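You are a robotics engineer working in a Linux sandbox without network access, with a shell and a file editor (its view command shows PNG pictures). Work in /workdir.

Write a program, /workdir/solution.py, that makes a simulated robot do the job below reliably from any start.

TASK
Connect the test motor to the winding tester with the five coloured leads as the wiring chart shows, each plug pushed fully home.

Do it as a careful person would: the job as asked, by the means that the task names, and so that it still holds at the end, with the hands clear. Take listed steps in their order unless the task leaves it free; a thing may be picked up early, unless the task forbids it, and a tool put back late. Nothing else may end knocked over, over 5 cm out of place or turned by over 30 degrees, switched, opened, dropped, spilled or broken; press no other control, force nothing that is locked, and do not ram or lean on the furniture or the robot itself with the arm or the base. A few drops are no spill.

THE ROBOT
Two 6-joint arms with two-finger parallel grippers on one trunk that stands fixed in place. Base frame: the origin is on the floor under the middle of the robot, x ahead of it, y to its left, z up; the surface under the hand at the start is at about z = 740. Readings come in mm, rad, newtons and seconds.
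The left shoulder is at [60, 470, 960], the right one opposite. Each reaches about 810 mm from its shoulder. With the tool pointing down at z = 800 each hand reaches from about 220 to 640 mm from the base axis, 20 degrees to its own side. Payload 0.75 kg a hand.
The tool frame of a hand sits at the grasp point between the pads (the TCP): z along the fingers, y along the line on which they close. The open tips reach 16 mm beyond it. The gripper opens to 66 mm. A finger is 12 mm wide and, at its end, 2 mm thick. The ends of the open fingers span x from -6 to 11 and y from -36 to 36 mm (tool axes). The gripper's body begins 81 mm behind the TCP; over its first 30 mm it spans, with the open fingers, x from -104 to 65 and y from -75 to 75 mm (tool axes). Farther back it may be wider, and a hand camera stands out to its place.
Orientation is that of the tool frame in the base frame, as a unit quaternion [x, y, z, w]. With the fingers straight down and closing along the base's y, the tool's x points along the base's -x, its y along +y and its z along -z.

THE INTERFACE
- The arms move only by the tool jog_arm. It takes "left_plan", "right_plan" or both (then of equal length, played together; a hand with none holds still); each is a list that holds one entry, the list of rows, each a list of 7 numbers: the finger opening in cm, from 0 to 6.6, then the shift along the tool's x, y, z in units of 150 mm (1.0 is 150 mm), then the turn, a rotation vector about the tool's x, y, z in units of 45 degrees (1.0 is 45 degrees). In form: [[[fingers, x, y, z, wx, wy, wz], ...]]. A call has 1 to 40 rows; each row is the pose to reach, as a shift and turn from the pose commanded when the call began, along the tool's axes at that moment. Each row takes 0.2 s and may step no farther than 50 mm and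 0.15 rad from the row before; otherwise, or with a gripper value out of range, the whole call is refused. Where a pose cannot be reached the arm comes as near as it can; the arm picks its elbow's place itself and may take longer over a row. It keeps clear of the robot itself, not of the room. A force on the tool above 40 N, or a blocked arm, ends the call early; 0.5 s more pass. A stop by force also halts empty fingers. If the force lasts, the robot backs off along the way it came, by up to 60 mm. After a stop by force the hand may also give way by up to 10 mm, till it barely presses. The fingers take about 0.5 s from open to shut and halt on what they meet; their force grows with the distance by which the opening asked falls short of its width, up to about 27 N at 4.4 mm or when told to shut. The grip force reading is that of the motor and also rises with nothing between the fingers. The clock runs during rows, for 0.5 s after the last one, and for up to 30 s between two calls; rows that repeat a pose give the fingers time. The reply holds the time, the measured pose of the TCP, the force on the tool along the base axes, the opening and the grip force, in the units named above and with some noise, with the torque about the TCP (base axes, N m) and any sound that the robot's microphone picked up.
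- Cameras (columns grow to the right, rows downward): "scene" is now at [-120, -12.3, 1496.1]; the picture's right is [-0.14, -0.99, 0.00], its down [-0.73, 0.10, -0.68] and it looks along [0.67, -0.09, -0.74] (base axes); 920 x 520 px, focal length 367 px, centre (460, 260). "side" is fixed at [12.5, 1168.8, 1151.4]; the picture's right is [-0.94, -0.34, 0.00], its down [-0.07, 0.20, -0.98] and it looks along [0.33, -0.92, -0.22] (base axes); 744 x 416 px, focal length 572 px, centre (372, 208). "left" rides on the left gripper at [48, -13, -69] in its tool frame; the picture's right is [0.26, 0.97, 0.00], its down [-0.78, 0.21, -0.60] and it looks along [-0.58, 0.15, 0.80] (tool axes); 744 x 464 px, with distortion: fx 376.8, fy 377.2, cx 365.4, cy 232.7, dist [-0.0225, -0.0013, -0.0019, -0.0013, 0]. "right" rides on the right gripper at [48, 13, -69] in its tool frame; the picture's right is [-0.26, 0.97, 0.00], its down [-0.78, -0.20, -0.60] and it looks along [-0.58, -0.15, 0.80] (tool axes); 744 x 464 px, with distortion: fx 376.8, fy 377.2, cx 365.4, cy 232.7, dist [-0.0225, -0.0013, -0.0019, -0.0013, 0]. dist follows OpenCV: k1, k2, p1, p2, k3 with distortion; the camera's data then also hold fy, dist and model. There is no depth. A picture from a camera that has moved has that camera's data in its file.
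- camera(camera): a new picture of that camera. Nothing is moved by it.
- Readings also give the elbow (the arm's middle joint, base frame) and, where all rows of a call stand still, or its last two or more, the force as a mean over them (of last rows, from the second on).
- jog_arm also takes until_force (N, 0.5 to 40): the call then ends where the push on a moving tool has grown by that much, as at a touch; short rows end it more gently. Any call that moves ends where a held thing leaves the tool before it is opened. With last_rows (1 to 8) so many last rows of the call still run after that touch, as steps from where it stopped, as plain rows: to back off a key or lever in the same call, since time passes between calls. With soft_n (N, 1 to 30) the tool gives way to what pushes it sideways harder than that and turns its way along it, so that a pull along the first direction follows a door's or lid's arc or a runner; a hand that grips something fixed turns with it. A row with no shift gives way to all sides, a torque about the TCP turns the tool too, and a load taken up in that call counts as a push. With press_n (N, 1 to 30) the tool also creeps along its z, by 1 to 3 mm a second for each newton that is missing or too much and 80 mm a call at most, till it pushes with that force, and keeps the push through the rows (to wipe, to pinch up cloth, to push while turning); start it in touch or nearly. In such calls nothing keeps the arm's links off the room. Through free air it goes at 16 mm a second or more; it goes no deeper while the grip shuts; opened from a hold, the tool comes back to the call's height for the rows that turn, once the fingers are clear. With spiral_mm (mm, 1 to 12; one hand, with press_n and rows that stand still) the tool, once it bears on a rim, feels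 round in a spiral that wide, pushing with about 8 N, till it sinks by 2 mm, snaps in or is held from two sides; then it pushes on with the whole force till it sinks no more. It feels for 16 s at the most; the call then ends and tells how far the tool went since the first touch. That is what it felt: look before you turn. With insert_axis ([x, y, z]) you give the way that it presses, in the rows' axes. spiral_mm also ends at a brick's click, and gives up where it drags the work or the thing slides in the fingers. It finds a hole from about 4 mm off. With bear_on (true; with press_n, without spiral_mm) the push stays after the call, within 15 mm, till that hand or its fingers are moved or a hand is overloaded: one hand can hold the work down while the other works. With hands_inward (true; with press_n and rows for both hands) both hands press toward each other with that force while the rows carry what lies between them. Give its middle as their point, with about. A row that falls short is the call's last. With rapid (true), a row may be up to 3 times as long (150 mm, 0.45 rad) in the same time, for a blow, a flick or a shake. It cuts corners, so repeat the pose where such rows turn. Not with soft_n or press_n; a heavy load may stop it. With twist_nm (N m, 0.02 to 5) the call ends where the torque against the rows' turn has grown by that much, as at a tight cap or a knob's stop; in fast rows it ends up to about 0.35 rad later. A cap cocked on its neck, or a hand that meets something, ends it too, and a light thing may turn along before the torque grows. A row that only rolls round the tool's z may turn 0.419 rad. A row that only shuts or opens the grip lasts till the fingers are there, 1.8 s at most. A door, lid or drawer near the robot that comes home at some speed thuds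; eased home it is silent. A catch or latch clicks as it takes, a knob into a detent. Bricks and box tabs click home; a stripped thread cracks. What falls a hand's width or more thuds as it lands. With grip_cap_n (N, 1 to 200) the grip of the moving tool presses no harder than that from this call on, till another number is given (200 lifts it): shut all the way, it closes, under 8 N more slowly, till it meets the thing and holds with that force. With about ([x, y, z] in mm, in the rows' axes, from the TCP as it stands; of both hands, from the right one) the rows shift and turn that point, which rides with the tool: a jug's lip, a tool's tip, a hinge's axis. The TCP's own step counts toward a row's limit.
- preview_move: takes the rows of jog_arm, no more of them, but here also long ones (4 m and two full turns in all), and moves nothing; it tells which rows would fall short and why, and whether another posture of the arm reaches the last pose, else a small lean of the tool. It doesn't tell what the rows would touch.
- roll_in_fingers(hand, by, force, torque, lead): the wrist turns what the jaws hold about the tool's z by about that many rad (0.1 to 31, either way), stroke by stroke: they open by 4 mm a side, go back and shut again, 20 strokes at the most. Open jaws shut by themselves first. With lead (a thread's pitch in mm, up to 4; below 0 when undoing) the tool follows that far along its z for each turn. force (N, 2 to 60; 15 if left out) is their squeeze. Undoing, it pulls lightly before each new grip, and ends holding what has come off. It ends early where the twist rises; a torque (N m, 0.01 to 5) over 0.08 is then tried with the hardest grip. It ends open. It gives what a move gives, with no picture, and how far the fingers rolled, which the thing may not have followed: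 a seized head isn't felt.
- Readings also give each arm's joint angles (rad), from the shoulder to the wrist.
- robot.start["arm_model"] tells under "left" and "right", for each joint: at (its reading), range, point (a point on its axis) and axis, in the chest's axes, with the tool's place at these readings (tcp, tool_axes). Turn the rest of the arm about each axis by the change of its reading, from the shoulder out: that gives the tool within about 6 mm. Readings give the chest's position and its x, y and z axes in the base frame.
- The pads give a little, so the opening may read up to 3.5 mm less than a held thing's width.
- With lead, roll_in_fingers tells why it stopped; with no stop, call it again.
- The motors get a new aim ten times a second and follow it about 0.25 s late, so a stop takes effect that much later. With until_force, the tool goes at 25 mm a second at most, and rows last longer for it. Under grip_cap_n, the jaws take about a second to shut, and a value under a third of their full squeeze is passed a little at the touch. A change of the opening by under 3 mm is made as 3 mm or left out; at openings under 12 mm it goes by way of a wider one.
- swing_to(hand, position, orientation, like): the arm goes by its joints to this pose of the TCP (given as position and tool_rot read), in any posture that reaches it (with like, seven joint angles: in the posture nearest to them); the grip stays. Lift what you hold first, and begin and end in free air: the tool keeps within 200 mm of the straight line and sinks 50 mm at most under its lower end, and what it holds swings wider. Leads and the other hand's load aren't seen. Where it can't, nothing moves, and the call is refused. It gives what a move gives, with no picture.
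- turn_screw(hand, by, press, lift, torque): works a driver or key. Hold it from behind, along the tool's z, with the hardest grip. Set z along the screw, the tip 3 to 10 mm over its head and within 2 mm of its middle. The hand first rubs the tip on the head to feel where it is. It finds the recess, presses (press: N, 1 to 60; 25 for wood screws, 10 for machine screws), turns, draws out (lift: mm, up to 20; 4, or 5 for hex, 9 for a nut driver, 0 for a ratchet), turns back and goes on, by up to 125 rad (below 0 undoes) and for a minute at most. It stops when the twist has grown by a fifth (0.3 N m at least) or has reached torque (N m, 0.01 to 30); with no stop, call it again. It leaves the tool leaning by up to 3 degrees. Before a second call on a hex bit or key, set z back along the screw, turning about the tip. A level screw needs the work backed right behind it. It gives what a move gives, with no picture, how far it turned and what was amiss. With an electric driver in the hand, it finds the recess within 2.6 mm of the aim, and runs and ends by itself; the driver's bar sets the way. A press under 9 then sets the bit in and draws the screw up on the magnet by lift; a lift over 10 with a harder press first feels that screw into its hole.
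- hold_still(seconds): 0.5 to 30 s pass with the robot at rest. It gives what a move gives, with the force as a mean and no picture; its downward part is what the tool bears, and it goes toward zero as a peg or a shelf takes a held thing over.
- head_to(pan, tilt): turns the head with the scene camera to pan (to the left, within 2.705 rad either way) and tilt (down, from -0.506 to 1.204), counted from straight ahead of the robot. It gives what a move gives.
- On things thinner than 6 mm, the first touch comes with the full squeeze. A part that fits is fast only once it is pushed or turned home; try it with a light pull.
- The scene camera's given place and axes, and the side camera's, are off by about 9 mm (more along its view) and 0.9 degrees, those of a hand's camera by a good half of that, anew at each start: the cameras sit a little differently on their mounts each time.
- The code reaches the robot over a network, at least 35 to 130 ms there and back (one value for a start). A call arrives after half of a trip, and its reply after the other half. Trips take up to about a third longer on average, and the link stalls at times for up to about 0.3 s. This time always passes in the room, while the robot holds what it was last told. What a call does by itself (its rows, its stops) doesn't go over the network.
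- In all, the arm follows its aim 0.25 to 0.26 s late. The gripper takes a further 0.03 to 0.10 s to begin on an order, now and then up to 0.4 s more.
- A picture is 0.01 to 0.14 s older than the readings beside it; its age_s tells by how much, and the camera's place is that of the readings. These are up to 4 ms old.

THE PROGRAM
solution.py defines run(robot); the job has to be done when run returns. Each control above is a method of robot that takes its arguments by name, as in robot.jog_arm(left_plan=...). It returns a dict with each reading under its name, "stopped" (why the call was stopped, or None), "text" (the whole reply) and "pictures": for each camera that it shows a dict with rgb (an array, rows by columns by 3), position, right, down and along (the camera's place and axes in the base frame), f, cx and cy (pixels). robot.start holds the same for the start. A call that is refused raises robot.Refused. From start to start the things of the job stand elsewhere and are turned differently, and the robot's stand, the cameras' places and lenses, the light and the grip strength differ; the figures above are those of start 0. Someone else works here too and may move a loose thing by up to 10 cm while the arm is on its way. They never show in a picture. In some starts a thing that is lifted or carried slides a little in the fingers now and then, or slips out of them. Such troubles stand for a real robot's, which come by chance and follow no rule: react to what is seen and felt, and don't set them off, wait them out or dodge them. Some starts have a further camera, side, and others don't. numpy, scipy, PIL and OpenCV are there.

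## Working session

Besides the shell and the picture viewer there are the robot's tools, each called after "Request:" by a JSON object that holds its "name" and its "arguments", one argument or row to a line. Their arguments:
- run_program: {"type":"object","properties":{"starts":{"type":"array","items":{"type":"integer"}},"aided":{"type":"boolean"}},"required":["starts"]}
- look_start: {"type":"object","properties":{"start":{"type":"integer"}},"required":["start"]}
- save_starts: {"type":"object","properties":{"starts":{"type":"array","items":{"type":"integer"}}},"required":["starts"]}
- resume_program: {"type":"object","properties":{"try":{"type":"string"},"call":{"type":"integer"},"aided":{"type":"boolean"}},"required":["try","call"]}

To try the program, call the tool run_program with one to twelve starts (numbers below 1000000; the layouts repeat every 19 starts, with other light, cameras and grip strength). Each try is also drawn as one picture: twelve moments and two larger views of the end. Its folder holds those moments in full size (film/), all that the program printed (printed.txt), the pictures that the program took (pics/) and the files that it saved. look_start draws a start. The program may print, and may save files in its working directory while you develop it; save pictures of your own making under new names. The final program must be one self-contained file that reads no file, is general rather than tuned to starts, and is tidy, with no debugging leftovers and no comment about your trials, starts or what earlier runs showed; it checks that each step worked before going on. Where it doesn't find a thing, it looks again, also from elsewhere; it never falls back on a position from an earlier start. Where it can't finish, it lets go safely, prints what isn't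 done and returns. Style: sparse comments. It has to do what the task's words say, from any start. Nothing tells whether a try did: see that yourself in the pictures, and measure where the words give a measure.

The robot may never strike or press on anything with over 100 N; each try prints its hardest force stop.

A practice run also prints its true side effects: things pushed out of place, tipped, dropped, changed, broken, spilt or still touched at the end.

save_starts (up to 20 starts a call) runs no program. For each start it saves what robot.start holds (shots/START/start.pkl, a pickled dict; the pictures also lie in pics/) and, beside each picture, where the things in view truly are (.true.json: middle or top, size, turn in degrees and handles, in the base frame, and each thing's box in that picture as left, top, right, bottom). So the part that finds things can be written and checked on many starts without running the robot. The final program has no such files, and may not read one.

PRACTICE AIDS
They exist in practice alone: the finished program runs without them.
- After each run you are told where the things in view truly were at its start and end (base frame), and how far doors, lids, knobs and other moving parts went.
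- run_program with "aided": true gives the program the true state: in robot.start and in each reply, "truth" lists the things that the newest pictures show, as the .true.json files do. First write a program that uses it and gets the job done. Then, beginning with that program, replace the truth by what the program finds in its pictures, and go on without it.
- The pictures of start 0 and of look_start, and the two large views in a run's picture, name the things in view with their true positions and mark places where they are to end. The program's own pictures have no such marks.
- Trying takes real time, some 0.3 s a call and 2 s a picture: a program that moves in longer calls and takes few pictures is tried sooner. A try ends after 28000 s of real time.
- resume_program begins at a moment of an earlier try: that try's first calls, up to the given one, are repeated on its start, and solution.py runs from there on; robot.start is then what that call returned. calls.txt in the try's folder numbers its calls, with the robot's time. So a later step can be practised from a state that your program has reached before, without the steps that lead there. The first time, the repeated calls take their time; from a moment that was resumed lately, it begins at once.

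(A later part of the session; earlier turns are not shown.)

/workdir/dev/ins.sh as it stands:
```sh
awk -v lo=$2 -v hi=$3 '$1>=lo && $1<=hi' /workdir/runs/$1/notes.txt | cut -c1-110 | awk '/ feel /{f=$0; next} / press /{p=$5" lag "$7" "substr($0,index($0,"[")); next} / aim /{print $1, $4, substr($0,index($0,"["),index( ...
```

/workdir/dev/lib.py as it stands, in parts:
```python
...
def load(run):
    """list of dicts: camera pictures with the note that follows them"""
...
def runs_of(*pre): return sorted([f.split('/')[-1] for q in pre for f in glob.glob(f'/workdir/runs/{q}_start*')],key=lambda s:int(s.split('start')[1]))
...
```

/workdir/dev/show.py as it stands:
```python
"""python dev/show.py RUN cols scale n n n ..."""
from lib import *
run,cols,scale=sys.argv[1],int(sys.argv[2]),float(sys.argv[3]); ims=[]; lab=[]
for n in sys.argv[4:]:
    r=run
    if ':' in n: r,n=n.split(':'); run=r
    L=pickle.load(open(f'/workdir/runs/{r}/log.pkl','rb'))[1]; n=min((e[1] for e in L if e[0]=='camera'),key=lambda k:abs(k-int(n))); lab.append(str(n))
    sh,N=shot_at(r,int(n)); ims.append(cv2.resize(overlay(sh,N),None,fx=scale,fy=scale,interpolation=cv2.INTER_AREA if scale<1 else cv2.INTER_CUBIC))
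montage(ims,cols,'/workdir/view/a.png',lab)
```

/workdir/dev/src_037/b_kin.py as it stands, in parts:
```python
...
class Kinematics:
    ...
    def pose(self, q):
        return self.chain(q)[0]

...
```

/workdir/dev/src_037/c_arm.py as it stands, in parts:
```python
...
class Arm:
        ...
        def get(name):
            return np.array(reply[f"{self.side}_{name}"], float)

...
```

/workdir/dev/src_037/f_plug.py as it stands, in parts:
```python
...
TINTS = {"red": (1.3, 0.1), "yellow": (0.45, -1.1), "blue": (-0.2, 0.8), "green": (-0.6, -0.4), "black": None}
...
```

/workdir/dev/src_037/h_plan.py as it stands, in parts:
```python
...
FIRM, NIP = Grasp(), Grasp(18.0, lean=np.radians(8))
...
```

View /workdir/view/b.png

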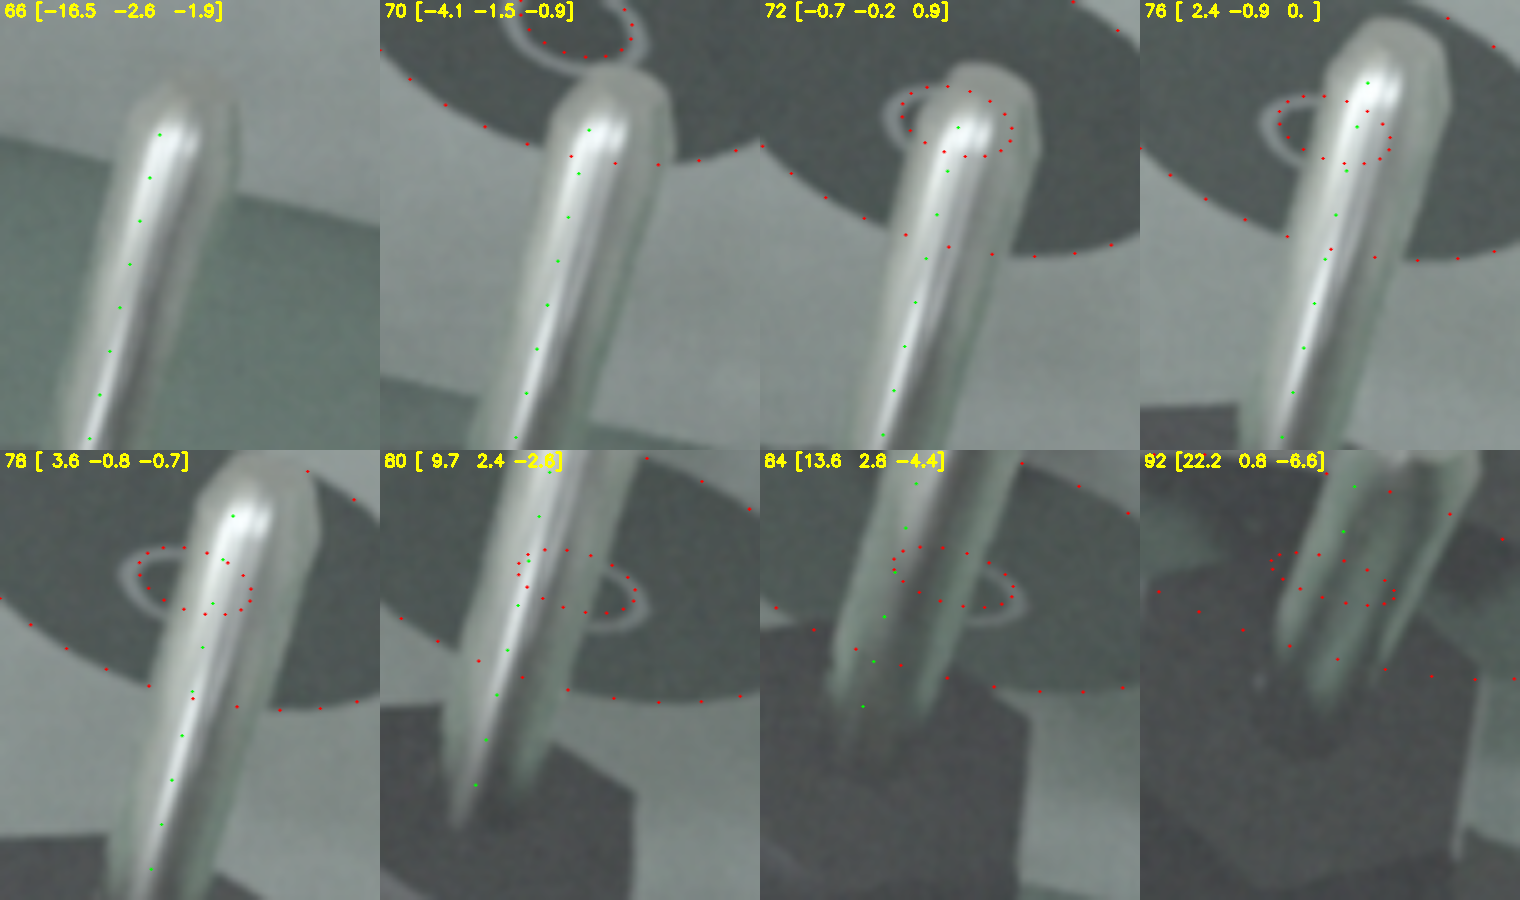

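View /workdir/view/a.png

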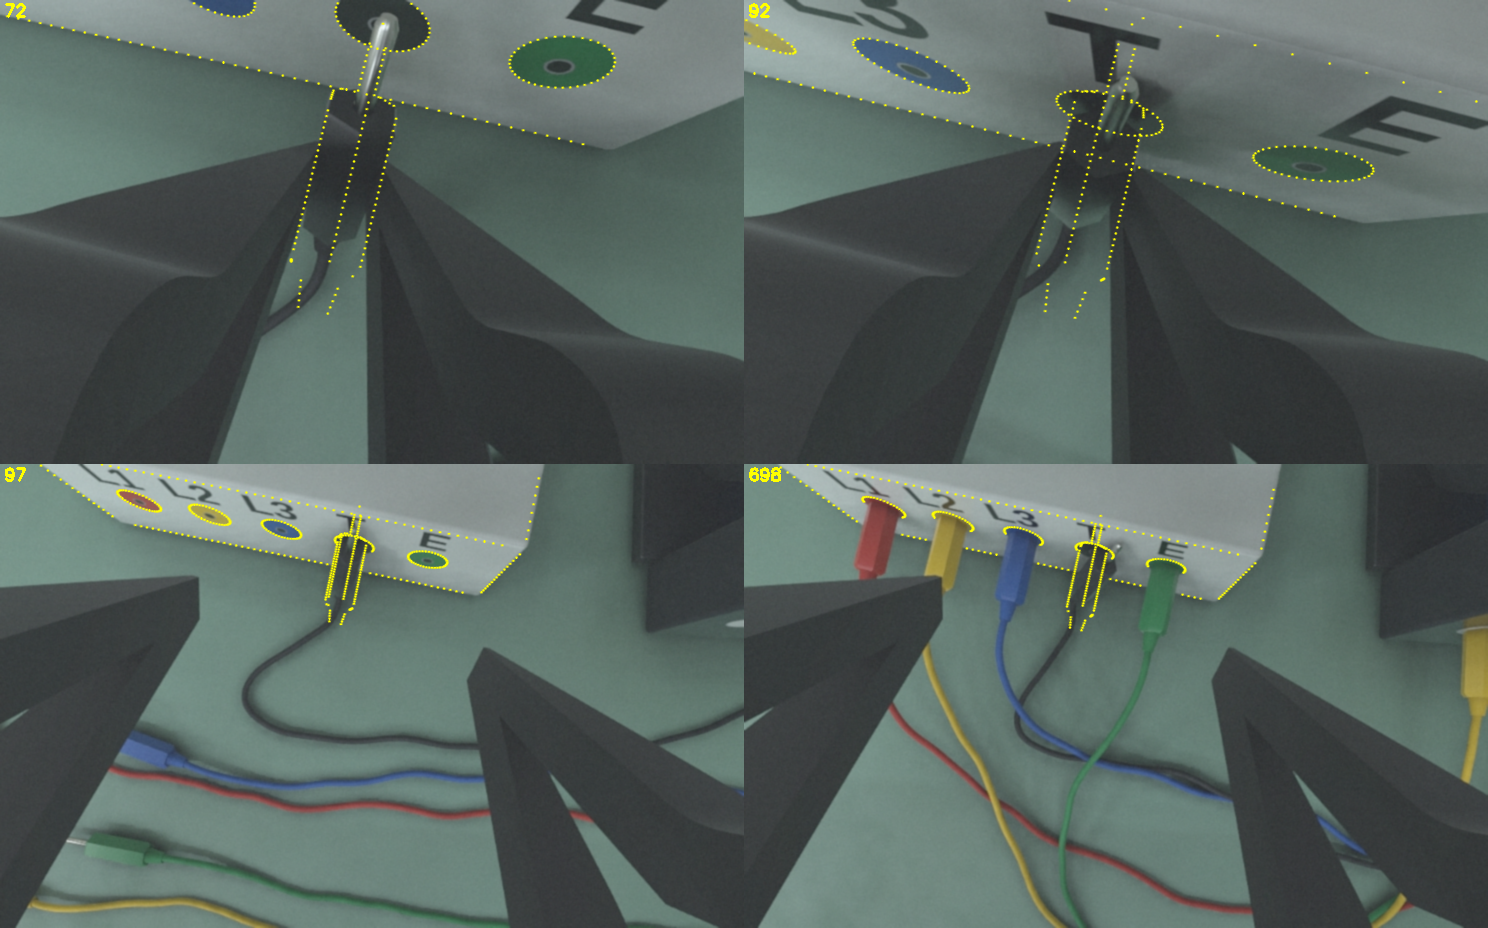

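```bash
cd /workdir; cat dev/lib.py dev/log.py dev/c4.py; awk '$1>=50 && $1<=92' runs/037_start79/notes.txt | grep feel | cut -c1-140
```

```text
import sys,glob
sys.path.insert(0,'/workdir/dev')
from tools import *
from am import ARM_MODEL
def note(*a,**k): pass
for f in sorted(glob.glob('/workdir/src/[a-z]_*.py')): exec(open(f).read())
def rz(a): return Rot.from_rotvec([0,0,a]).as_matrix()
def ry(a): return Rot.from_rotvec([0,a,0]).as_matrix()
def rx(a): return Rot.from_rotvec([a,0,0]).as_matrix()
def flip(h,p,r=0):
    h,p,r=np.radians([h,p,r]); return rz(h)@rx(r)@ry(-p)@np.diag([1.,-1,-1])
KIN={s:Kinematics(ARM_MODEL[s],frame([0,0,960])) for s in('left','right')}
def start(n): return pickle.load(open(f'/workdir/shots/{n}/start.pkl','rb'))
def truths(n):
    out={}
    for f in glob.glob(f'/workdir/shots/{n}/pics/*.true.json'):
        d=json.load(open(f)); d=d if isinstance(d,list) else d.get('things',d)
        for t in d:
            c=t.get('centre'); 
            if c is not None: out[(t['name'],tuple(np.round(c,-1)))]=t
    return list(out.values())
def load(run):
    """list of dicts: camera pictures with the note that follows them"""
    st,L=pickle.load(open(f'/workdir/runs/{run}/log.pkl','rb'))
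    files=[f for f in sorted(glob.glob(f'/workdir/runs/{run}/pics/*.png'),key=lambda f:int(f.split('/')[-1].split('_')[0])) if not f.split('/')[-1].startswith('000_')]
    out=[]; last=st
    for k,e in enumerate(L):
        if e[0]=='camera':
            cam=e[2]['camera']; d=dict(e[4][cam]); f=files[len(out)]; assert f.endswith(cam+'.png'),(f,cam)
            d.update(file=f,cam=cam,truth=e[3].get('truth'),reading=last,n=e[1])
            if k+1<len(L) and L[k+1][0]=='note': d.update(tag=L[k+1][2],**L[k+1][3])
            out.append(d)
        elif e[0]!='note': last=e[3]
    return st,L,out
def rgb(d): return cv2.imread(d['file'])[...,::-1]
def shot_of(d): return Shot(dict(d,rgb=rgb(d)))
class FakeArm:
    def __init__(s,side): s.side=side; s.sign=1 if side=='left' else -1
def hand_shots(run):
    st,L,P=load(run); eyes={s:Eye(FakeArm(s)) for s in('left','right')}
    for p in P:
        if p['cam'] in eyes:
            e=eyes[p['cam']]; r=p['reading']; c=p['cam']
            e.arm.pose=p.get('pose',frame(r[c+'_position'],Rot.from_quat(r[c+'_tool_rot']).as_matrix())); e.arm.gap=r[c+'_finger_gap']
            yield p,e,e.adopt(dict(p,rgb=rgb(p)))
def runs_of(*pre): return sorted([f.split('/')[-1] for q in pre for f in glob.glob(f'/workdir/runs/{q}_start*')],key=lambda s:int(s.split('start')[1]))
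def bgr(shot,g=0.7): return np.ascontiguousarray((255*(np.clip(shot.image[...,::-1],0,255)/255)**g).astype(np.uint8))
def draw_fit(im,shot,fit,s=1,o=(0,0)):
    uv=shot.project(apply(fit.pose,fit.points))
    for p,g in zip(uv,fit.good):
        cv2.circle(im,tuple(np.round(((p-o+.5)*s-.5)*16).astype(int)),14,(0,255,255) if g else (0,0,255),-1,cv2.LINE_AA,4)
    return im
def zoom(shot,c,w,h,s,fit=None,g=0.7):
    x=int(np.clip(c[0]-w//2,0,shot.width-w)); y=int(np.clip(c[1]-h//2,0,shot.height-h))
    im=cv2.resize(bgr(shot,g)[y:y+h,x:x+w],None,fx=s,fy=s,interpolation=cv2.INTER_CUBIC)
    for f in (fit if isinstance(fit,list) else [fit]):
        if f is not None and hasattr(f,'points'): draw_fit(im,shot,f,s,(x,y))
    return im

def shot_at(run,n,_c={}):
    """hand shot of call n with the notes made on it"""
    if run not in _c: _c[run]=pickle.load(open(f'/workdir/runs/{run}/log.pkl','rb'))
    st,L=_c[run]
    cams=[e for e in L if e[0]=='camera']; k=[e[1] for e in cams].index(n); cam=cams[k][2]['camera']
    files=[f for f in sorted(glob.glob(f'/workdir/runs/{run}/pics/*.png'),key=lambda f:int(f.split('/')[-1].split('_')[0])) if not f.split('/')[-1].startswith('000_')]
    files=files[-len(cams):]
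    d=dict(cams[k][4][cam],rgb=cv2.imread(files[k])[...,::-1]); N={e[2]:e[3] for e in L if e[0]=='note' and e[1]==n}; N['truth']=cams[k][3].get('truth')
    if cam=='scene' or len(N)<2: return Shot(d),N
    s=[v for t,v in N.items() if t!='truth'][0]; e=Eye(FakeArm(cam)); e.arm.pose,e.arm.gap,e.mount,e.share=s['pose'],s['gap'],s['mount'],1
    return e.adopt(d),N
def overlay(sh,N,kind=None):
    im=bgr(sh,.8)
    for tag,v in N.items():
        if tag!='truth' and v.get('fit'):
            Pn=Panel(TESTER if v['side']=='left' else MOTOR); Pn.plugged=v['home']; m=plug_edges(v['colour']) if tag in('sight','feel','check') else Pn.edges
            P=m(inv(v['fit']['pose'])[:3,3])[0]
            for p in sh.project(apply(v['fit']['pose'],P)): cv2.circle(im,tuple(np.round(p*16).astype(int)),10,(0,255,255),-1,cv2.LINE_AA,4)
    return im
import pickle, time
def say(*a):
    with open('notes.txt','a') as f: print(*a,file=f)
np.set_printoptions(precision=1, suppress=True, linewidth=200)
class Tap:
    def __init__(s,robot): s.r=robot; s.start=robot.start; s.Refused=robot.Refused; s.log=[]; s.n=0; s.truth=None; s.heard=None; s.hands=[]
    def __getattr__(s,name):
        f=getattr(s.r,name)
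        def g(**k):
            o=f(**k); s.n+=1
            if 'truth' in o and name=='camera': s.truth=o['truth']
            if o.get('heard') or o.get('stopped'): say(s.n,'   !!',o.get('heard'),o.get('stopped'))
            if 'out of reach' in o.get('text',''): say(s.n,'   !!','short',None)
            s.log.append((name,s.n,k,{a:b for a,b in o.items() if a not in('pictures','text')},{c:{a:b for a,b in p.items() if a!='rgb'} for c,p in o.get('pictures',{}).items()}))
            return o
        return g
    def note(s,tag,**k): s.log.append(('note',s.n,tag,k))
    def save(s): pickle.dump(({a:b for a,b in s.start.items() if a!='pictures'},s.log),open('log.pkl','wb'))
def state(h):
    A=h.arm
    return dict(side=A.side,q=A.q,aim=A.aim,pose=A.pose,gap=A.gap,opening=A.opening,sag=A.sag.copy(),band=A.band.copy(),mount=h.eye.mount,held=h.held,lying=dict(h.lying),ppose=h.panel.pose,home=dict(h.panel.plugged))
def note(h,tag,**k):
    R=h.arm.robot; out=[]
    for a,b in list(k.items()):
        if isinstance(b,Fit): k[a]=dict(pose=b.pose,share=b.share,count=b.count); out.append('%.2f/%d'%(b.share,b.count))
        elif isinstance(b,np.ndarray) and b.shape==(4,4):
            if a not in('guess','panel') or tag=='view': out.append('%s %s %.0f'%(a,b[:3,3].round(),np.degrees(heading(b))))
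        elif isinstance(b,float): out.append('%s %.2f'%(a,b))
        else: out.append(str(np.round(b,1)) if isinstance(b,(list,np.ndarray)) else str(b))
    if tag=='feel' and k['fit']:
        H=FIRM.pose@h.eye.mount@k['fit']['pose']; d=untwist(H); out.append('%s %s gap %.1f'%(d[:3],np.degrees(d[3:]).round(),h.arm.gap))
    if tag in('down','press'): out.append('F %s'%h.arm.force.round())
    say(R.n,h.arm.side[0],tag,*out)
    R.note(tag,**{**state(h),**k},all=[state(x) for x in R.hands])
def pick(jobs): return jobs
TAPS=[]
_init=Tap.__init__
def _i(s,r): _init(s,r); TAPS.append(s)
Tap.__init__=_i
_run=run
def run(robot):
    try: _run(robot)
    finally: TAPS[-1].save()
from lib import *
rows=[]
for run in runs_of(*sys.argv[1:]):
    try: st,L=pickle.load(open(f'/workdir/runs/{run}/log.pkl','rb'))
    except Exception: continue
    cur=None
    for e in L:
        if e[0]!='note':
            if cur and 'snap' in (e[3].get('heard') or ''): cur['snap']=1
            continue
        t,v=e[2],e[3]
        if t=='job': cur=None
        if t=='bias':
            if cur is None:
                H=FIRM.pose@v['held']; cur=dict(run=run,n=e[1],x=H[0,3],z=apply(H,[-16,0,0])[2],p=np.degrees(np.arcsin(H[2,0])),tries=0,snap=0,why='',F=0); rows.append(cur)
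            cur['tries']+=1
        if t=='press' and cur: cur['F']=max(cur['F'],v['force'])
        if t=='trouble' and cur: cur['why']=v['why']
print(len(rows))
for key,edges in (('x',[-9,-4,-2,0,2,4,6,8,15]),('z',[-9,-4,-3,-2,-1,0,1,2,3,9])):
    for a,b in zip(edges,edges[1:]):
        r=[q for q in rows if a<=q[key]<b]
        if r: print(key,a,b,len(r),'tries %.2f snap %.2f F %.1f'%tuple(np.mean([q[k] for q in r]) for k in('tries','snap','F')),[q['why'] for q in r if q['why']][:3])
57 l feel black 0.66/74 [ 3.6 -0.2 -0.6] [ 5.  3. -1.] gap 14.6
62 l feel black 0.38/31 [ 7.4 -0.4  0.4] [30.  1. -2.] gap 12.6
64 l feel black 0.36/30 [ 7.5 -0.7  0.2] [27.  1. -2.] gap 12.6
66 l feel black 0.41/31 [ 1.6 -0.5  0.2] [30.  5. -3.] gap 12.6
68 l feel black 0.39/30 [ 1.4 -0.5  1.2] [30.  5. -3.] gap 12.6
70 l feel black 0.38/29 [ 1.4 -0.5  1.3] [31.  5. -3.] gap 12.6
72 l feel black 0.38/31 [ 1.5 -0.5  1.4] [32.  5. -3.] gap 12.6
74 l feel black 0.39/29 [ 1.3 -0.6  1.7] [30.  5. -3.] gap 12.6
76 l feel black 0.39/30 [ 1.2 -0.5  1.7] [30.  5. -3.] gap 12.6
78 l feel black 0.43/33 [ 1.2 -0.5  1.7] [30.  5. -3.] gap 12.6
80 l feel black 0.50/38 [ 0.9 -0.4  2.6] [30.  6. -3.] gap 12.6
82 l feel black 0.49/37 [ 0.4 -0.3  2.7] [31.  6. -3.] gap 12.6
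84 l feel black 0.32/24 [-0.5 -0.4  2.7] [30.  6. -3.] gap 12.6
86 l feel black 0.32/25 [-1.3 -0.4  2.8] [33.  6. -4.] gap 12.6
88 l feel black 0.33/25 [-1.9 -0.6  2.8] [35.  6. -4.] gap 12.6
90 l feel black 0.31/26 [ 1.8 -1.4  2.6] [15.  5. -3.] gap 12.6
92 l feel black 0.30/25 [ 1.1 -1.4  2.6] [15.  5. -3.] gap 12.6
```

```bash
cd /workdir; cat src/d_edges.py; cat src/c_arm.py
```

```text
def outline(corners, spacing):
    """Points and tangents along straight edges, given as pairs of ends."""
    points, tangents = [], []
    for a, b in np.asarray(corners, float):
        count = max(1, int(round(np.linalg.norm(b - a) / spacing)))
        points.append(a + np.outer((np.arange(count) + 0.5) / count, b - a))
        tangents.append(np.tile(unit(b - a), (count, 1)))
    return np.vstack(points), np.vstack(tangents)


def find_edges(shot, uv, normal, reach, want):
    """Offset (px) and strength of the best edge along each normal.

    want is the expected step in log colour along the normal; a zero row accepts any step."""
    steps = np.arange(-reach - 1.5, reach + 1.6, 0.5)
    along = normal[:, None, None, ::-1] * [1, -1] * np.array([-1.5, 0, 1.5])[:, None]
    profile = lookup(shot.image, uv[:, None, None] + steps[:, None, None] * normal[:, None, None] + along).mean(2)
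    slope = profile[:, 4:] - profile[:, :-4]
    slope /= np.percentile(profile, 50, axis=1, keepdims=True) * 0.5 + np.percentile(profile, 90, axis=1, keepdims=True) * 0.5 + 8
    signed = np.einsum("nsc,nc->ns", slope, unit(want))
    strength = np.where(want.any(1)[:, None], signed, np.linalg.norm(slope, axis=2))
    left, middle, right = strength[:, :-2], strength[:, 1:-1], strength[:, 2:]
    steps = steps[3:-3]
    merit = np.where((middle >= left) & (middle > right), middle, 0) * np.exp(-0.5 * (steps / reach) ** 2)
    pick = np.arange(len(uv)), merit.argmax(1)
    bend = np.maximum(2 * middle - left - right, 1e-6)[pick]
    offset = steps[pick[1]] + np.clip(0.25 * (right - left)[pick] / bend, -0.25, 0.25)
    return offset, np.where(merit[pick] > 0, middle[pick], 0)


def edge_normals(shot, pose, points, tangents):
    uv = shot.project(apply(pose, points))
    return uv, unit(shot.project(apply(pose, points + 0.1 * tangents)) - uv)[:, ::-1] * [1, -1]


def lattice(*axes):
    """All combinations of the given shifts and turns; each axis is (half width, count) or None."""
    lines = [np.linspace(-a[0], a[0], a[1]) if a else [0.0] for a in axes + (None,) * (6 - len(axes))]
    return np.stack(np.meshgrid(*lines), -1).reshape(-1, 6)


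def match(shot, model, pose, offsets, across, hidden=None):
    """The pose, of those at these offsets, where the model's outline lies best on the picture, and its score."""
    points, tangents, want, weight = model(inv(pose)[:3, 3])
    pick = np.flatnonzero(want.any(1))
    pick = pick[::1 + len(pick) // 130]
    points, want, weight = points[pick], unit(want[pick]), weight[pick] / weight[pick].sum()
    normal = edge_normals(shot, pose, points, tangents[pick])[1] * across
    scores = []
    for part in np.array_split(offsets, 1 + len(offsets) // 1000):
        uv = shot.project(apply(pose, points + part[:, None, :3] + np.cross(part[:, None, 3:], points)))
        outer, inner = lookup(shot.image, uv + normal), lookup(shot.image, uv - normal)
        step = np.clip((((outer - inner) / (0.5 * (outer + inner) + 8)) * want).sum(2), -0.2, 0.5)
        shown = shot.inside(uv) & (lookup(shot.fingers if hidden is None else hidden, uv) == 0)
        scores.append(np.where(shown, step, 0.1) @ weight)
    scores = np.concatenate(scores)
    return pose @ twist(offsets[scores.argmax()]), float(scores.max())


def nudge(*args):
    return match(*args)[0]


class Fit:
    """A model's pose in a camera, drawn to the edges in a picture from a guess with known spread.

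    model(eye) gives the points, tangents, expected colour steps and weights of the edges seen from eye."""

    def __init__(self, shot, model, guess, spread, reaches, hidden=None, start=None):
        trust = np.diag(np.asarray(spread, float) ** -2)
        self.pose = guess if start is None else start
        self.share, self.count = 0.0, 0
        for reach in reaches:
            points, tangents, want, weight = model(inv(self.pose)[:3, 3])
            uv, normal = edge_normals(shot, self.pose, points, tangents)
            keep = shot.inside(uv, reach + 3)
            if hidden is not None:
                keep &= lookup(hidden, uv) == 0
            if keep.sum() < 8:
                return
            points, want, weight, uv, normal = points[keep], want[keep], weight[keep], uv[keep], normal[keep]
            offset, strength = find_edges(shot, uv, normal, reach, want)
            target = uv + offset[:, None] * normal
            weight = weight * np.clip((strength - 0.03) / 0.2, 0, 1)
            for width in np.geomspace(0.6 * reach, max(0.6, 0.2 * reach), 4):
                seen = apply(self.pose, points)
                miss = ((target - shot.project(seen)) * normal).sum(1)
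                pull = normal * shot.focal / seen[:, 2:]
                pull = np.c_[pull, -(pull * seen[:, :2]).sum(1) / seen[:, 2]] @ self.pose[:3, :3]
                J = np.c_[pull, np.cross(points, pull)]
                w = weight / (1 + (miss / width) ** 2) ** 2 / (1.5 * width) ** 2
                step = np.linalg.solve(J.T @ (w[:, None] * J) + trust, J.T @ (w * miss) - trust @ untwist(inv(guess) @ self.pose))
                self.pose = self.pose @ twist(step)
            good = (np.abs(miss) < 1.2) & (strength > 0.08)
            self.points, self.good = points, good  #dev
            self.share, self.count = float(good.mean()), int(good.sum())
# Per joint: lag from friction and from weight (rad), and stiffness (N mm/rad).
DEAD_BAND = np.array([5.8, 12.8, 8.0, 2.0, 2.0, 2.0]) / 1000
SAG = np.array([0, -17.0, -9.0, 0, 0, 0]) / 1000
STIFFNESS = np.array([75.0, 270.0, 270.0, 60.0, 110.0, 30.0]) * 1000


def attitude(yaw, pitch, roll=0.0):
    """Tool axes with the camera ahead: fingers down, leaning forward by pitch, rolled about the heading."""
    return Rotation.from_euler("ZXY", [yaw, roll, -pitch]).as_matrix() @ np.diag([1.0, -1, -1])


class Arm:
    """Moves one arm to poses as it reads them, making up for its soft, sticky joints."""

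    def __init__(self, robot, side):
        self.robot, self.side = robot, side
        self.sign = 1 if side == "left" else -1
        axes = Rotation.from_matrix(np.array(robot.start["chest axes"]).T).as_matrix()
        self.kin = Kinematics(robot.start["arm_model"][side], frame(robot.start["chest position"], axes))
        self.read(robot.start)
        self.opening = min(self.gap, 66.0)
        self.aim = self.q.copy()
        self.band = np.array([SAG - DEAD_BAND, SAG + DEAD_BAND])

    @property
    def sag(self):
        return self.band.mean(0)

    def read(self, reply):
        def get(name):
            return np.array(reply[f"{self.side}_{name}"], float)

        joints = get("joint angles")[JOINTS]
        T, J = self.kin.jacobian(joints)
        spin = Rotation.from_quat(get("tool_rot")) * Rotation.from_matrix(T[:3, :3].T)
        weight = 1 / np.repeat([0.12, 0.001], 3)
        miss = np.r_[get("position") - T[:3, 3], spin.as_rotvec()] * weight
        A = np.vstack([J * weight[:, None], np.eye(6) / 0.0008])
        self.q = joints + np.linalg.lstsq(A, np.r_[miss, np.zeros(6)], rcond=None)[0]
        self.pose = self.kin.pose(self.q)
        self.force = get("mean force" if f"{self.side}_mean force" in reply else "wrist_force")
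        self.strain = -J.T @ np.r_[self.force, 1000 * get("wrist_torque")] / STIFFNESS
        self.gap = float(get("finger_gap"))
        self.reply = reply

    def send(self, aims, **options):
        """Play joint aims as rows; False if the call was stopped."""
        back = inv(self.kin.pose(self.aim))
        rows = []
        for q in aims:
            x = untwist(back @ self.kin.pose(q))
            rows.append([self.opening / 10, *(x[:3] / 150).tolist(), *(x[3:] / (np.pi / 4)).tolist()])
        self.read(self.robot.jog_arm(**{f"{self.side}_plan": [rows]}, **options))
        short = "out of reach" in self.reply["text"] and np.abs(aims[-1] - self.q - self.sag - self.strain)[:3].max() > 0.03
        done = self.reply["stopped"] is None and not short
        self.aim = np.array(aims[-1] if done else self.q + self.sag + self.strain * [1, 1, 1, 0, 0, 0])
        return done

    def steps(self, start, end, pace):
        """Joint aims from start to end, close enough together to be rows."""
        poses = [self.kin.pose(q) for q in np.linspace(start, end, 7)]
        moves = np.array([untwist(inv(a) @ b) for a, b in zip(poses, poses[1:])])
        size = max(np.linalg.norm(moves[:, :3], axis=1).max() / pace, np.linalg.norm(moves[:, 3:], axis=1).max() / 0.13)
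        return list(np.linspace(start, end, int(6 * size) + 2)[1:])

    def lead(self, q, travel):
        """The aim under which the joints come to rest at q after sliding that way."""
        return q + np.clip(np.where(np.abs(travel) > 0.0009, np.sign(travel), self.aim - q), *self.band)

    def learn(self, moved):
        """Update the lags at which each joint slides backward and forward."""
        lag = self.aim - self.q
        slid = np.array([moved < -0.003, moved > 0.003])
        change = np.where(slid, 0.5 * (lag - self.band), 0)
        change += np.array([np.minimum(lag + 0.002 - self.band[0], 0), np.maximum(lag - 0.002 - self.band[1], 0)]) * np.where(slid, 0.3, 1)
        self.band += (change + change[::-1] * (np.abs(moved) > 0.08)) * [1, 1, 1, 0.2, 0.2, 0.2]
        half = np.clip((self.band[1] - self.band[0]) / 2, 0.6 * DEAD_BAND, [1.7, 1.7, 1.7, 1, 1, 1] * DEAD_BAND)
        self.band = np.clip(self.sag, SAG - 0.03, SAG + 0.03) + np.array([-half, half])

    def swing(self, pose):
        """Go to a pose in free air, named outright, so that the aim is known for certain."""
        q, like = posture(self.kin, pose), np.zeros(7)
        like[JOINTS] = q
        self.read(self.robot.swing_to(hand=self.side, position=pose[:3, 3].tolist(), like=like.tolist(),
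                                      orientation=Rotation.from_matrix(pose[:3, :3]).as_quat().tolist()))
        self.aim = q if self.reply["stopped"] is None else self.q + self.sag
        self.band = np.array([SAG - DEAD_BAND, SAG + DEAD_BAND])

    def follow(self, waypoints, pace=40.0, free=True):
        """Go by these joint positions; free tells that nothing is touched at the end."""
        before = ([self.q] + list(waypoints))[-2]
        corners = [self.aim] + [q + self.sag for q in waypoints[:-1]]
        corners.append(self.lead(waypoints[-1], waypoints[-1] - before))
        aims = [q for a, b in zip(corners, corners[1:]) for q in self.steps(a, b, pace)]
        for k in range(0, len(aims), 20):
            if not self.send(aims[k:k + 20]):
                return False
        if free:
            self.learn(self.q - before)
        return True

    def move(self, *poses, **options):
        waypoints = [self.q]
        for T in poses:
            q, miss = self.kin.solve(T, waypoints[-1])
            if miss > 10:
                return False
            waypoints.append(q)
        return self.follow(waypoints[1:], **options)

    def grip(self, opening):
        self.opening = opening
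        return self.send([self.aim] * 3)
```

```bash
cd /workdir/dev; cat > c7.py <<'E'
from lib import *
rows=[]
for run in runs_of(*sys.argv[1:]):
    try: st,L=pickle.load(open(f'/workdir/runs/{run}/log.pkl','rb'))
    except Exception: continue
    cur=None; feels=[]
    for e in L:
        if e[0]!='note':
            if cur and 'snap' in (e[3].get('heard') or ''): cur['snap']=e[1]
            continue
        t,v=e[2],e[3]
        if t=='job': cur=None; feels=[]; job=v
        if t=='hoist': feels=feels[-1:]
        if t=='feel':
            feels.append(v['fit']['share'])
        if t=='bias':
            if cur is None:
                H=FIRM.pose@v['held']; cur=dict(run=run,n=e[1],col=job['colour'],name=job['name'],feels=list(feels),tries=0,snap=0,why='',F=0,tips=[],chk=[],gap=v['gap'],pf=[]); rows.append(cur)
            cur['tries']+=1; cur['tips']=[]
        if cur:
            if t=='feel' and not cur['F']: cur['pf'].append(v['fit']['share'])
            if t=='press': cur['F']=max(cur['F'],v['force'],0.01)
            if t=='aim' and cur['F']: cur['tips'].append(v['tip'])
            if t=='check': cur['chk'].append((round(v['fit']['share'],2),round(v['out'],1)))
            if t=='trouble': cur['why']=v['why']
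pickle.dump(rows,open('ins.pkl','wb'))
print(len(rows))
for c in TINTS:
    r=[q for q in rows if q['col']==c and q['snap']]
    print(c,len(r),'feel pct',np.percentile([np.median(q['feels'][1:]+q['pf']) for q in r],[0,1,3,10,50]).round(2),'min',np.percentile([np.min(q['feels'][1:]+q['pf']) for q in r],[0,1,3,10,50]).round(2),
      'chk',np.percentile([q['chk'][0][0] for q in r if q['chk']],[0,1,3,10,50]).round(2))
r=[q for q in rows if q['snap']]
off=[max(np.linalg.norm(t[1:]) for t in q['tips'] if t[0]>3) for q in r]; print('off',np.percentile(off,[50,90,97,99,100]).round(1))
dep=[max(t[0] for t in q['tips']) for q in r]; print('dep',np.percentile(dep,[0,1,50,90,97,99,100]).round(1))
for q in rows:
    if not q['snap'] or q['why'] or np.median(q['feels'][1:]+q['pf'])<0.55: print(q['run'],q['n'],q['col'],q['name'],'snap',q['snap'],'tries',q['tries'],'F',q['F'],'feel',np.round(q['feels']+q['pf'][:4],2).tolist(),'tip',q['tips'][-1].round(1) if q['tips'] else None,q['chk'],q['why'])
E
python c7.py 030 031 032 034 035 036 037
```

```text
485
red 96 feel pct [0.58 0.61 0.7  0.79 0.85] min [0.41 0.46 0.53 0.7  0.8 ] chk [0.45 0.46 0.49 0.62 0.78]
yellow 97 feel pct [0.7  0.73 0.75 0.81 0.87] min [0.67 0.67 0.69 0.74 0.83] chk [0.4  0.41 0.44 0.48 0.73]
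blue 96 feel pct [0.63 0.63 0.68 0.76 0.82] min [0.32 0.45 0.59 0.65 0.78] chk [0.45 0.45 0.46 0.54 0.76]
green 97 feel pct [0.62 0.63 0.66 0.74 0.8 ] min [0.56 0.58 0.58 0.65 0.76] chk [0.37 0.41 0.41 0.45 0.65]
black 93 feel pct [0.47 0.56 0.62 0.68 0.78] min [0.43 0.45 0.54 0.6  0.73] chk [0.4  0.45 0.46 0.57 0.72]
off [ 1.   2.6  5.   6.2 14.8]
dep [16.7 17.  18.6 19.6 20.  20.6 24.3]
035_start68 283 green E snap 0 tries 5 F 4.5 feel [0.79, 0.8, 0.75, 0.72, 0.61, 0.6, 0.67, 0.69] tip [-11.4  -2.    0.3] [] the green plug did not go into E
035_start71 600 green PE snap 0 tries 1 F 0 feel [0.87, 0.73, 0.83, 0.71, 0.72, 0.72] tip None [] socket PE cannot be seen
035_start73 572 black T snap 0 tries 3 F 11.0 feel [0.71, 0.66, 0.74, 0.72, 0.64, 0.61, 0.7, 0.64] tip [19.7 -1.2 -1.8] [(0.3, np.float64(0.1))] 
037_start79 66 black T snap 0 tries 1 F 13.0 feel [0.66, 0.38, 0.36, 0.41, 0.39, 0.38, 0.38] tip [22.2  0.8 -6.6] [(0.36, np.float64(-0.8))] 
037_start105 171 green PE snap 0 tries 1 F 15.0 feel [0.91, 0.48, 0.38, 0.33, 0.31, 0.45, 0.43, 0.38] tip [20.  -6.8 -6.1] [(0.08, np.float64(5.0))] the green plug is out of its socket
037_start105 262 green PE snap 0 tries 4 F 6.0 feel [0.79, 0.6, 0.56, 0.64, 0.68, 0.69, 0.65] tip None [] the green plug is not held well enough
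037_start129 988 black PTC snap 1007 tries 1 F 7.0 feel [0.58, 0.46, 0.47, 0.46, 0.48, 0.51] tip [18.1  0.5 -1.8] [(0.73, np.float64(0.1))] 
```

```bash
cd /workdir; ls runs/035_start73; sh dev/ins.sh 035_start73 566 650; echo; sh dev/ins.sh 037_start105 160 225; echo; grep -n -E "trouble|check| job " runs/037_start129/notes.txt | cut -c1-120
```

```text
calls.txt
film
film.png
log.pkl
notes.txt
pics
printed.txt
solution.py
566 l hoist 0
568 l view 0.83/203 panel [530.   4. 777.] 8
570 1.00/113 [-22.7  14.8  41.1] | F  | [ 2.8 -0.4 -4.5] [ 7.  5. -1.] gap 14.4
572 0.90/65 [-13.6  -0.4  -0.6] | F  | [ 2.8 -0.4 -4.4] [ 7.  4. -1.] gap 14.4
572 l bias [0. 0. 0.]
574 0.91/90 [-5.   1.4 -0.2] | F  | [ 2.8 -0.4 -4.2] [ 7.  4. -1.] gap 14.4
576 0.92/91 [-1.8  0.5 -1.2] | F  | [ 2.7 -0.3 -4.3] [ 7.  5. -1.] gap 14.4
578 0.86/69 [-10.2   0.1  -2.4] | F  | [ 2.8 -0.4 -4.2] [ 7.  4. -1.] gap 14.4
580 0.91/86 [-6.2  2.  -0.2] | F  | [ 2.8 -0.3 -4.1] [ 7.  4. -1.] gap 14.4
582 0.90/88 [-2.2 -0.3  1.6] | F  | [ 2.7 -0.3 -4.2] [ 8.  4. -1.] gap 14.4
584 0.89/70 [-10.9  -0.4  -0.4] | F  | [ 2.7 -0.3 -4.1] [ 8.  4. -1.] gap 14.4
586 0.92/92 [-4.6  0.3 -0.6] | F  | [ 3.1 -0.2 -5.5] [11.  3. -0.] gap 14.4
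588 0.92/95 [-2.  -0.6 -0.7] | F  | [ 1.9 -0.2 -6.5] [14.  2. -1.] gap 14.4
590 0.89/92 [ 0.1 -0.5  1.6] | F 0.00 lag 16.36 [-4.  4.  2.] | [ 2.6  0.2 -4.9] [15.  4. -2.] gap 14.4
592 0.88/87 [ 0.1 -3.1 -1.1] | F 0.00 lag 16.83 [-4.  3.  1.] | [ 2.6 -0.3 -5.1] [ 8.  8. -1.] gap 14.4
595 0.91/78 [-10.8  -1.3   1.9] | F  | [ 2.7 -0.3 -5.3] [ 8.  8. -1.] gap 14.4
595 l bias [ 0.  -0.1 -0.1]
597 0.95/95 [-6.3  0.5 -0.3] | F  | [ 2.3  0.6 -5.6] [28. 10. -2.] gap 14.4
599 0.91/88 [-2.8  0.5 -1.7] | F  | [ 2.7  0.6 -5.8] [27. 10. -2.] gap 14.4
601 0.92/82 [-10.7  -0.6   1.6] | F  | [ 2.3 -0.1 -5. ] [ 9.  9. -1.] gap 14.4
603 0.95/89 [-6.1 -0.   2.1] | F  | [ 2.5 -0.2 -4.2] [ 8.  7. -1.] gap 14.4
605 0.89/88 [-2.1  0.7 -1.1] | F  | [ 2.   0.3 -4.1] [15.  7. -3.] gap 14.4
607 0.91/89 [ 1.  -0.7 -1.4] | F 0.00 lag 16.67 [-4.  4.  2.] | [ 3.1  0.1 -5.5] [18.  5. -2.] gap 14.4
609 0.86/84 [ 1.7 -0.5 -5.3] | F 0.00 lag 20.87 [-3.  2.  0.] | [ 3.7  0.  -6.2] [17.  2. -0.] gap 14.4
611 0.91/91 [  1.1   2.7 -16.3] | F 0.00 lag 31.07 [-1. -0. -1.] | [ 3.7  0.  -6.1] [17.  1.  0.] gap 14.4
613 0.89/89 [  1.1   3.  -15.2] | F 1.50 lag 33.48 [-3.  0. -2.] | [ 3.7  0.  -6.1] [17.  1.  0.] gap 14.4
615 0.90/88 [  1.2   2.  -13.2] | F 3.00 lag 36.51 [-3. -1. -0.] | [ 3.7  0.2 -5.3] [18. -1.  1.] gap 14.4
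617 0.87/87 [  0.9   1.7 -13.1] | F 4.50 lag 40.45 [-4. -3.  0.] | [ 3.3  0.3 -5.1] [18.  2.  1.] gap 14.3
620 0.90/71 [-10.3   0.2  -1.8] | F  | [ 3.   0.2 -5.7] [17.  3.  0.] gap 14.3
620 l bias [ 0.  -0.7 -1.5]
622 0.89/81 [-5.6 -1.1 -1.7] | F  | [ 3.   0.2 -5.7] [17.  3.  0.] gap 14.3
624 0.92/91 [-3.  -1.6 -1.4] | F  | [ 3.   0.2 -5.6] [17.  3.  0.] gap 14.3
626 0.87/88 [-1.1  0.2 -1.7] | F 0.00 lag 16.92 [-2.  3.  1.] | [ 3.1  0.3 -5. ] [18.  1.  1.] gap 14.3
628 0.90/92 [ 0.3  0.1 -3.7] | F 0.00 lag 17.33 [-4.  4.  0.] | [ 2.8  0.2 -5.3] [17.  2.  1.] gap 14.3
630 0.91/105 [ 1.4 -0.4 -1.8] | F 0.00 lag 16.33 [-5.  6.  2.] | [ 2.2  0.2 -5.3] [16.  2.  0.] gap 14.3
632 0.89/101 [ 4.  -0.2 -1.5] | F 0.00 lag 16.33 [-3.  5.  1.] | [ 3.3  0.3 -5.4] [17.  2.  1.] gap 14.3
634 0.94/118 [ 9.4 -0.7 -1.8] | F 3.00 lag 25.28 [-2. -3.  3.] | [ 2.9 -0.3 -3.7] [16.  0. -0.] gap 14.2
636 0.90/120 [12.4 -1.2 -1.8] | F 5.00 lag 33.90 [-5. -2.  4.] | [ 2.6 -0.4 -2.5] [28.  1.  0.] gap 12.7
638 0.89/121 [13.6 -1.3 -2. ] | F 7.00 lag 44.45 [-12.   4.   7.] | [ 2.5 -0.4 -2.4] [28.  0.  0.] gap 12.7
640 0.90/122 [16.5 -1.2 -1.8] | F 9.00 lag 52.89 [-9. -2. -1.] | [ 2.3 -0.6 -2.5] [28.  1. -0.] gap 12.7
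642 0.88/100 [19.6 -1.1 -1.5] | F 11.00 lag 64.18 [-13.   1.   8.] | [ 3.4 -0.5 -2.2] [28.  1. -0.] gap 12.7
644 0.84/96 [19.7 -1.2 -1.8] | F 11.00 lag 65.95 [-17.   4.   8.] | [ 2.9 -0.4 -1.9] [28.  1. -0.] gap 12.7
649 l view 0.81/199 panel [529.   4. 777.] 8
649 l check black 0.30/45 out 0.08 tint 0.88
650 l job blue L3 set()

165 r hoist 0
167 r view 0.75/228 panel [ 544. -176.  776.] -6
169 0.85/164 [-22.9   5.1  46.3] | F  | [ 0.4  1.  -3.3] [24.  7.  5.] gap 12.8
171 0.98/127 [-12.9   2.1   0. ] | F  | [ 0.4  1.  -3. ] [23.  7.  5.] gap 12.8
171 r bias [0. 0. 0.]
173 0.95/149 [-6.5 -1.9  0.1] | F  | [ 0.6  1.6 -3.2] [46.  4.  1.] gap 12.8
175 0.86/133 [-1.4 -0.7 -1.4] | F  | [ 3.7  1.2 -2. ] [24.  5.  5.] gap 12.8
177 0.97/122 [-11.8  -0.4   0.6] | F  | [ 0.5  1.1 -2.3] [25.  4.  5.] gap 12.8
179 0.94/135 [-7.3 -4.2 -0.7] | F  | [ 0.3  0.9 -2.2] [25.  3.  5.] gap 12.8
181 0.75/121 [-0.2  0.8 -1.3] | F  | [ 2.9  1.7 -3.8] [25.  4.  5.] gap 12.8
183 0.96/124 [-11.7   0.    0.7] | F  | [ 0.9  1.4 -3.5] [25.  2.  5.] gap 12.8
185 0.86/131 [-6.2 -0.3  0.6] | F  | [ 0.9  1.4 -3.1] [25.  1.  5.] gap 12.8
187 0.72/109 [-4.1 -0.9 -1.3] | F  | [ 0.7  1.4 -3.1] [25.  1.  5.] gap 12.8
189 0.73/122 [-0.6 -0.2 -0.3] | F  | [ 0.8  1.3 -3.4] [26.  1.  5.] gap 12.8
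191 0.72/124 [ 2.9 -1.1  0.6] | F 0.00 lag 11.41 [-3. -2.  1.] | [ 3.   1.5 -3.3] [26.  1.  5.] gap 12.8
193 0.74/131 [ 3.9 -0.6 -0.9] | F 0.00 lag 11.85 [-2. -3.  0.] | [ 2.8  1.7 -4.4] [26.  2.  5.] gap 12.8
195 0.76/134 [ 6.7 -2.3 -4.8] | F 3.00 lag 18.96 [-9. -3.  4.] | [ 2.5  1.8 -6.1] [26.  1.  5.] gap 12.8
197 0.75/131 [ 8.4 -1.8 -8.2] | F 5.00 lag 26.93 [-8. -1.  2.] | [ 2.9  2.2 -7. ] [25.  3.  5.] gap 12.8
199 0.76/134 [ 9.  -2.2 -7.5] | F 7.00 lag 32.33 [-10.  -1.   0.] | [ 2.   2.2 -6.7] [25.  2.  6.] gap 12.8
201 0.77/137 [ 9.2 -1.9 -9.6] | F 9.00 lag 35.98 [-10.   0.   1.] | [ 1.5  2.4 -7.3] [23.  4.  7.] gap 12.8
203 0.79/155 [11.8 -3.8 -6.6] | F 11.00 lag 37.84 [-11.   1.   1.] | [ 0.4  2.8 -7. ] [22.  4.  7.] gap 12.8
205 0.80/160 [13.1 -3.4 -8.7] | F 13.00 lag 42.58 [-12.   0.  -3.] | [-0.3  3.1 -8.1] [24.  6.  8.] gap 12.8
207 0.80/165 [16.7 -3.9 -8.8] | F 15.00 lag 45.73 [-11.   3.  -1.] | [-1.5  4.2 -9.5] [25.  8. 10.] gap 12.8
209 0.84/167 [20.  -6.8 -6.1] | F 15.00 lag 45.14 [-15.   2.   2.] | [-3.2  4.1 -9.2] [27.  8.  9.] gap 12.8
214 r view 0.74/235 panel [ 546. -177.  779.] -6
214 r check green 0.08/12 out 5.00 tint 0.00
214 r trouble the green plug is out of its socket
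218 r job green PE set()
220 r survey green score 0.56 plug [ 526. -225.  745.] -90
222 r survey green score 0.99 plug [ 521. -231.  745.] -84
224 r size {None: 2, 'black': np.float64(1.5)}
225 r job green PE set()

26:24 l job black T set()
29:27 l job black T set()
96:99 l check black 0.76/92 out 0.07 tint 0.86
97:100 r job black PTC set()
101:105 l job blue L3 set()
104:108 l job blue L3 set()
148:154 l check blue 0.68/100 out -0.31 tint 0.99
149:155 r job blue W set()
153:160 l job yellow L2 set()
156:163 l job yellow L2 set()
211:220 l check yellow 0.45/66 out 0.00 tint 1.00
212:221 r job yellow V set()
215:224 r job yellow V set()
266:275 r check yellow 0.76/93 out -0.01 tint 1.00
267:276 l job green E set()
270:279 l job green E set()
319:328 l check green 0.59/87 out -0.22 tint 1.00
320:329 r job green PE set()
323:332 r job red U set()
326:335 r job red U set()
369:380 r check red 0.59/87 out 0.36 tint 1.00
370:381 l job red L1 set()
373:384 r job black PTC set()
376:387 r job black PTC set()
381:393 r trouble the black plug is not where it was
382:398 r job blue W set()
385:401 r job blue W set()
438:453 r check blue 0.77/113 out 0.24 tint 1.00
439:454 r job black PTC set()
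448:469 r job black PTC set()
616:766 r trouble the black plug cannot be found
617:770 r job green PE set()
620:773 r job green PE set()
678:831 r check green 0.51/76 out 0.08 tint 1.00
679:832 l job red L1 set()
682:835 l job red L1 set()
740:891 l check red 0.51/75 out -0.08 tint 1.00
741:892 r job black PTC set()
757:921 r job black PTC set()
831:1013 r check black 0.73/88 out 0.10 tint 0.91
832:1014 l job black T set()
834:1016 l check black 0.68/82 out 0.20 tint 0.79
835:1016 l job blue L3 set()
837:1018 l check blue 0.71/104 out -0.27 tint 1.00
838:1018 l job yellow L2 set()
840:1020 l check yellow 0.45/66 out 0.08 tint 1.00
841:1020 l job green E set()
843:1022 l check green 0.45/66 out 0.05 tint 1.00
844:1022 l job red L1 set()
846:1024 l check red 0.48/71 out -0.05 tint 1.00
847:1025 r job black PTC set()
849:1027 r check black 0.71/86 out 0.03 tint 0.93
850:1027 r job blue W set()
852:1029 r check blue 0.77/113 out 0.29 tint 1.00
853:1029 r job yellow V set()
855:1031 r check yellow 0.05/8 out 2.85 tint 0.00
856:1031 r trouble the yellow plug is out of its socket
857:1035 r job green PE set()
859:1037 r check green 0.49/72 out -0.01 tint 1.00
860:1037 r job red U set()
862:1039 r check red 0.59/86 out 0.09 tint 1.00
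863:1040 r job yellow V set()
869:1049 r job yellow V set()
879:1064 r trouble the yellow plug is not in the fingers
880:1068 r job yellow V set()
886:1077 r job yellow V set()
945:1137 r check yellow 0.68/82 out -0.13 tint 1.00
946:1138 l job black T set()
948:1140 l check black 0.64/77 out 0.17 tint 0.78
949:1140 l job blue L3 set()
951:1142 l check blue 0.76/112 out -0.20 tint 0.99
952:1142 l job yellow L2 set()
954:1144 l check yellow 0.45/66 out 0.15 tint 1.00
955:1144 l job green E set()
957:1146 l check green 0.41/61 out -0.07 tint 0.99
958:1146 l job red L1 set()
960:1148 l check red 0.49/72 out -0.09 tint 1.00
961:1149 r job black PTC set()
963:1151 r check black 0.70/85 out 0.15 tint 0.93
964:1151 r job blue W set()
966:1153 r check blue 0.76/111 out 0.41 tint 1.00
967:1153 r job yellow V set()
969:1155 r check yellow 0.67/81 out -0.01 tint 1.00
970:1155 r job green PE set()
972:1157 r check green 0.47/70 out 0.01 tint 1.00
973:1157 r job red U set()
975:1159 r check red 0.58/85 out 0.08 tint 1.00
```

```bash
cd /workdir/dev; grep -n "check black" ../runs/035_start73/notes.txt; grep '!!' ../runs/035_start73/notes.txt | tr '\n' ';'; cat ../runs/035_start73/printed.txt; python show.py 035_start73 3 0.7 644 649 9999 037_start105:167 175 209
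```

```text
281:337 r check black 0.77/111 out 0.20 tint 0.97
586:649 l check black 0.30/45 out 0.08 tint 0.88
697:761 l check black 0.65/79 out -0.07 tint 0.93
715:778 r check black 0.74/107 out 0.27 tint 0.98
149    !! snap None;201    !! snap None;280    !! snap None;331    !! snap None;388    !! snap None;438    !! snap None;495    !! snap None;696    !! snap None;750    !! snap None;T: the black plug has slid in the fingers
All ten plugs are home.
```

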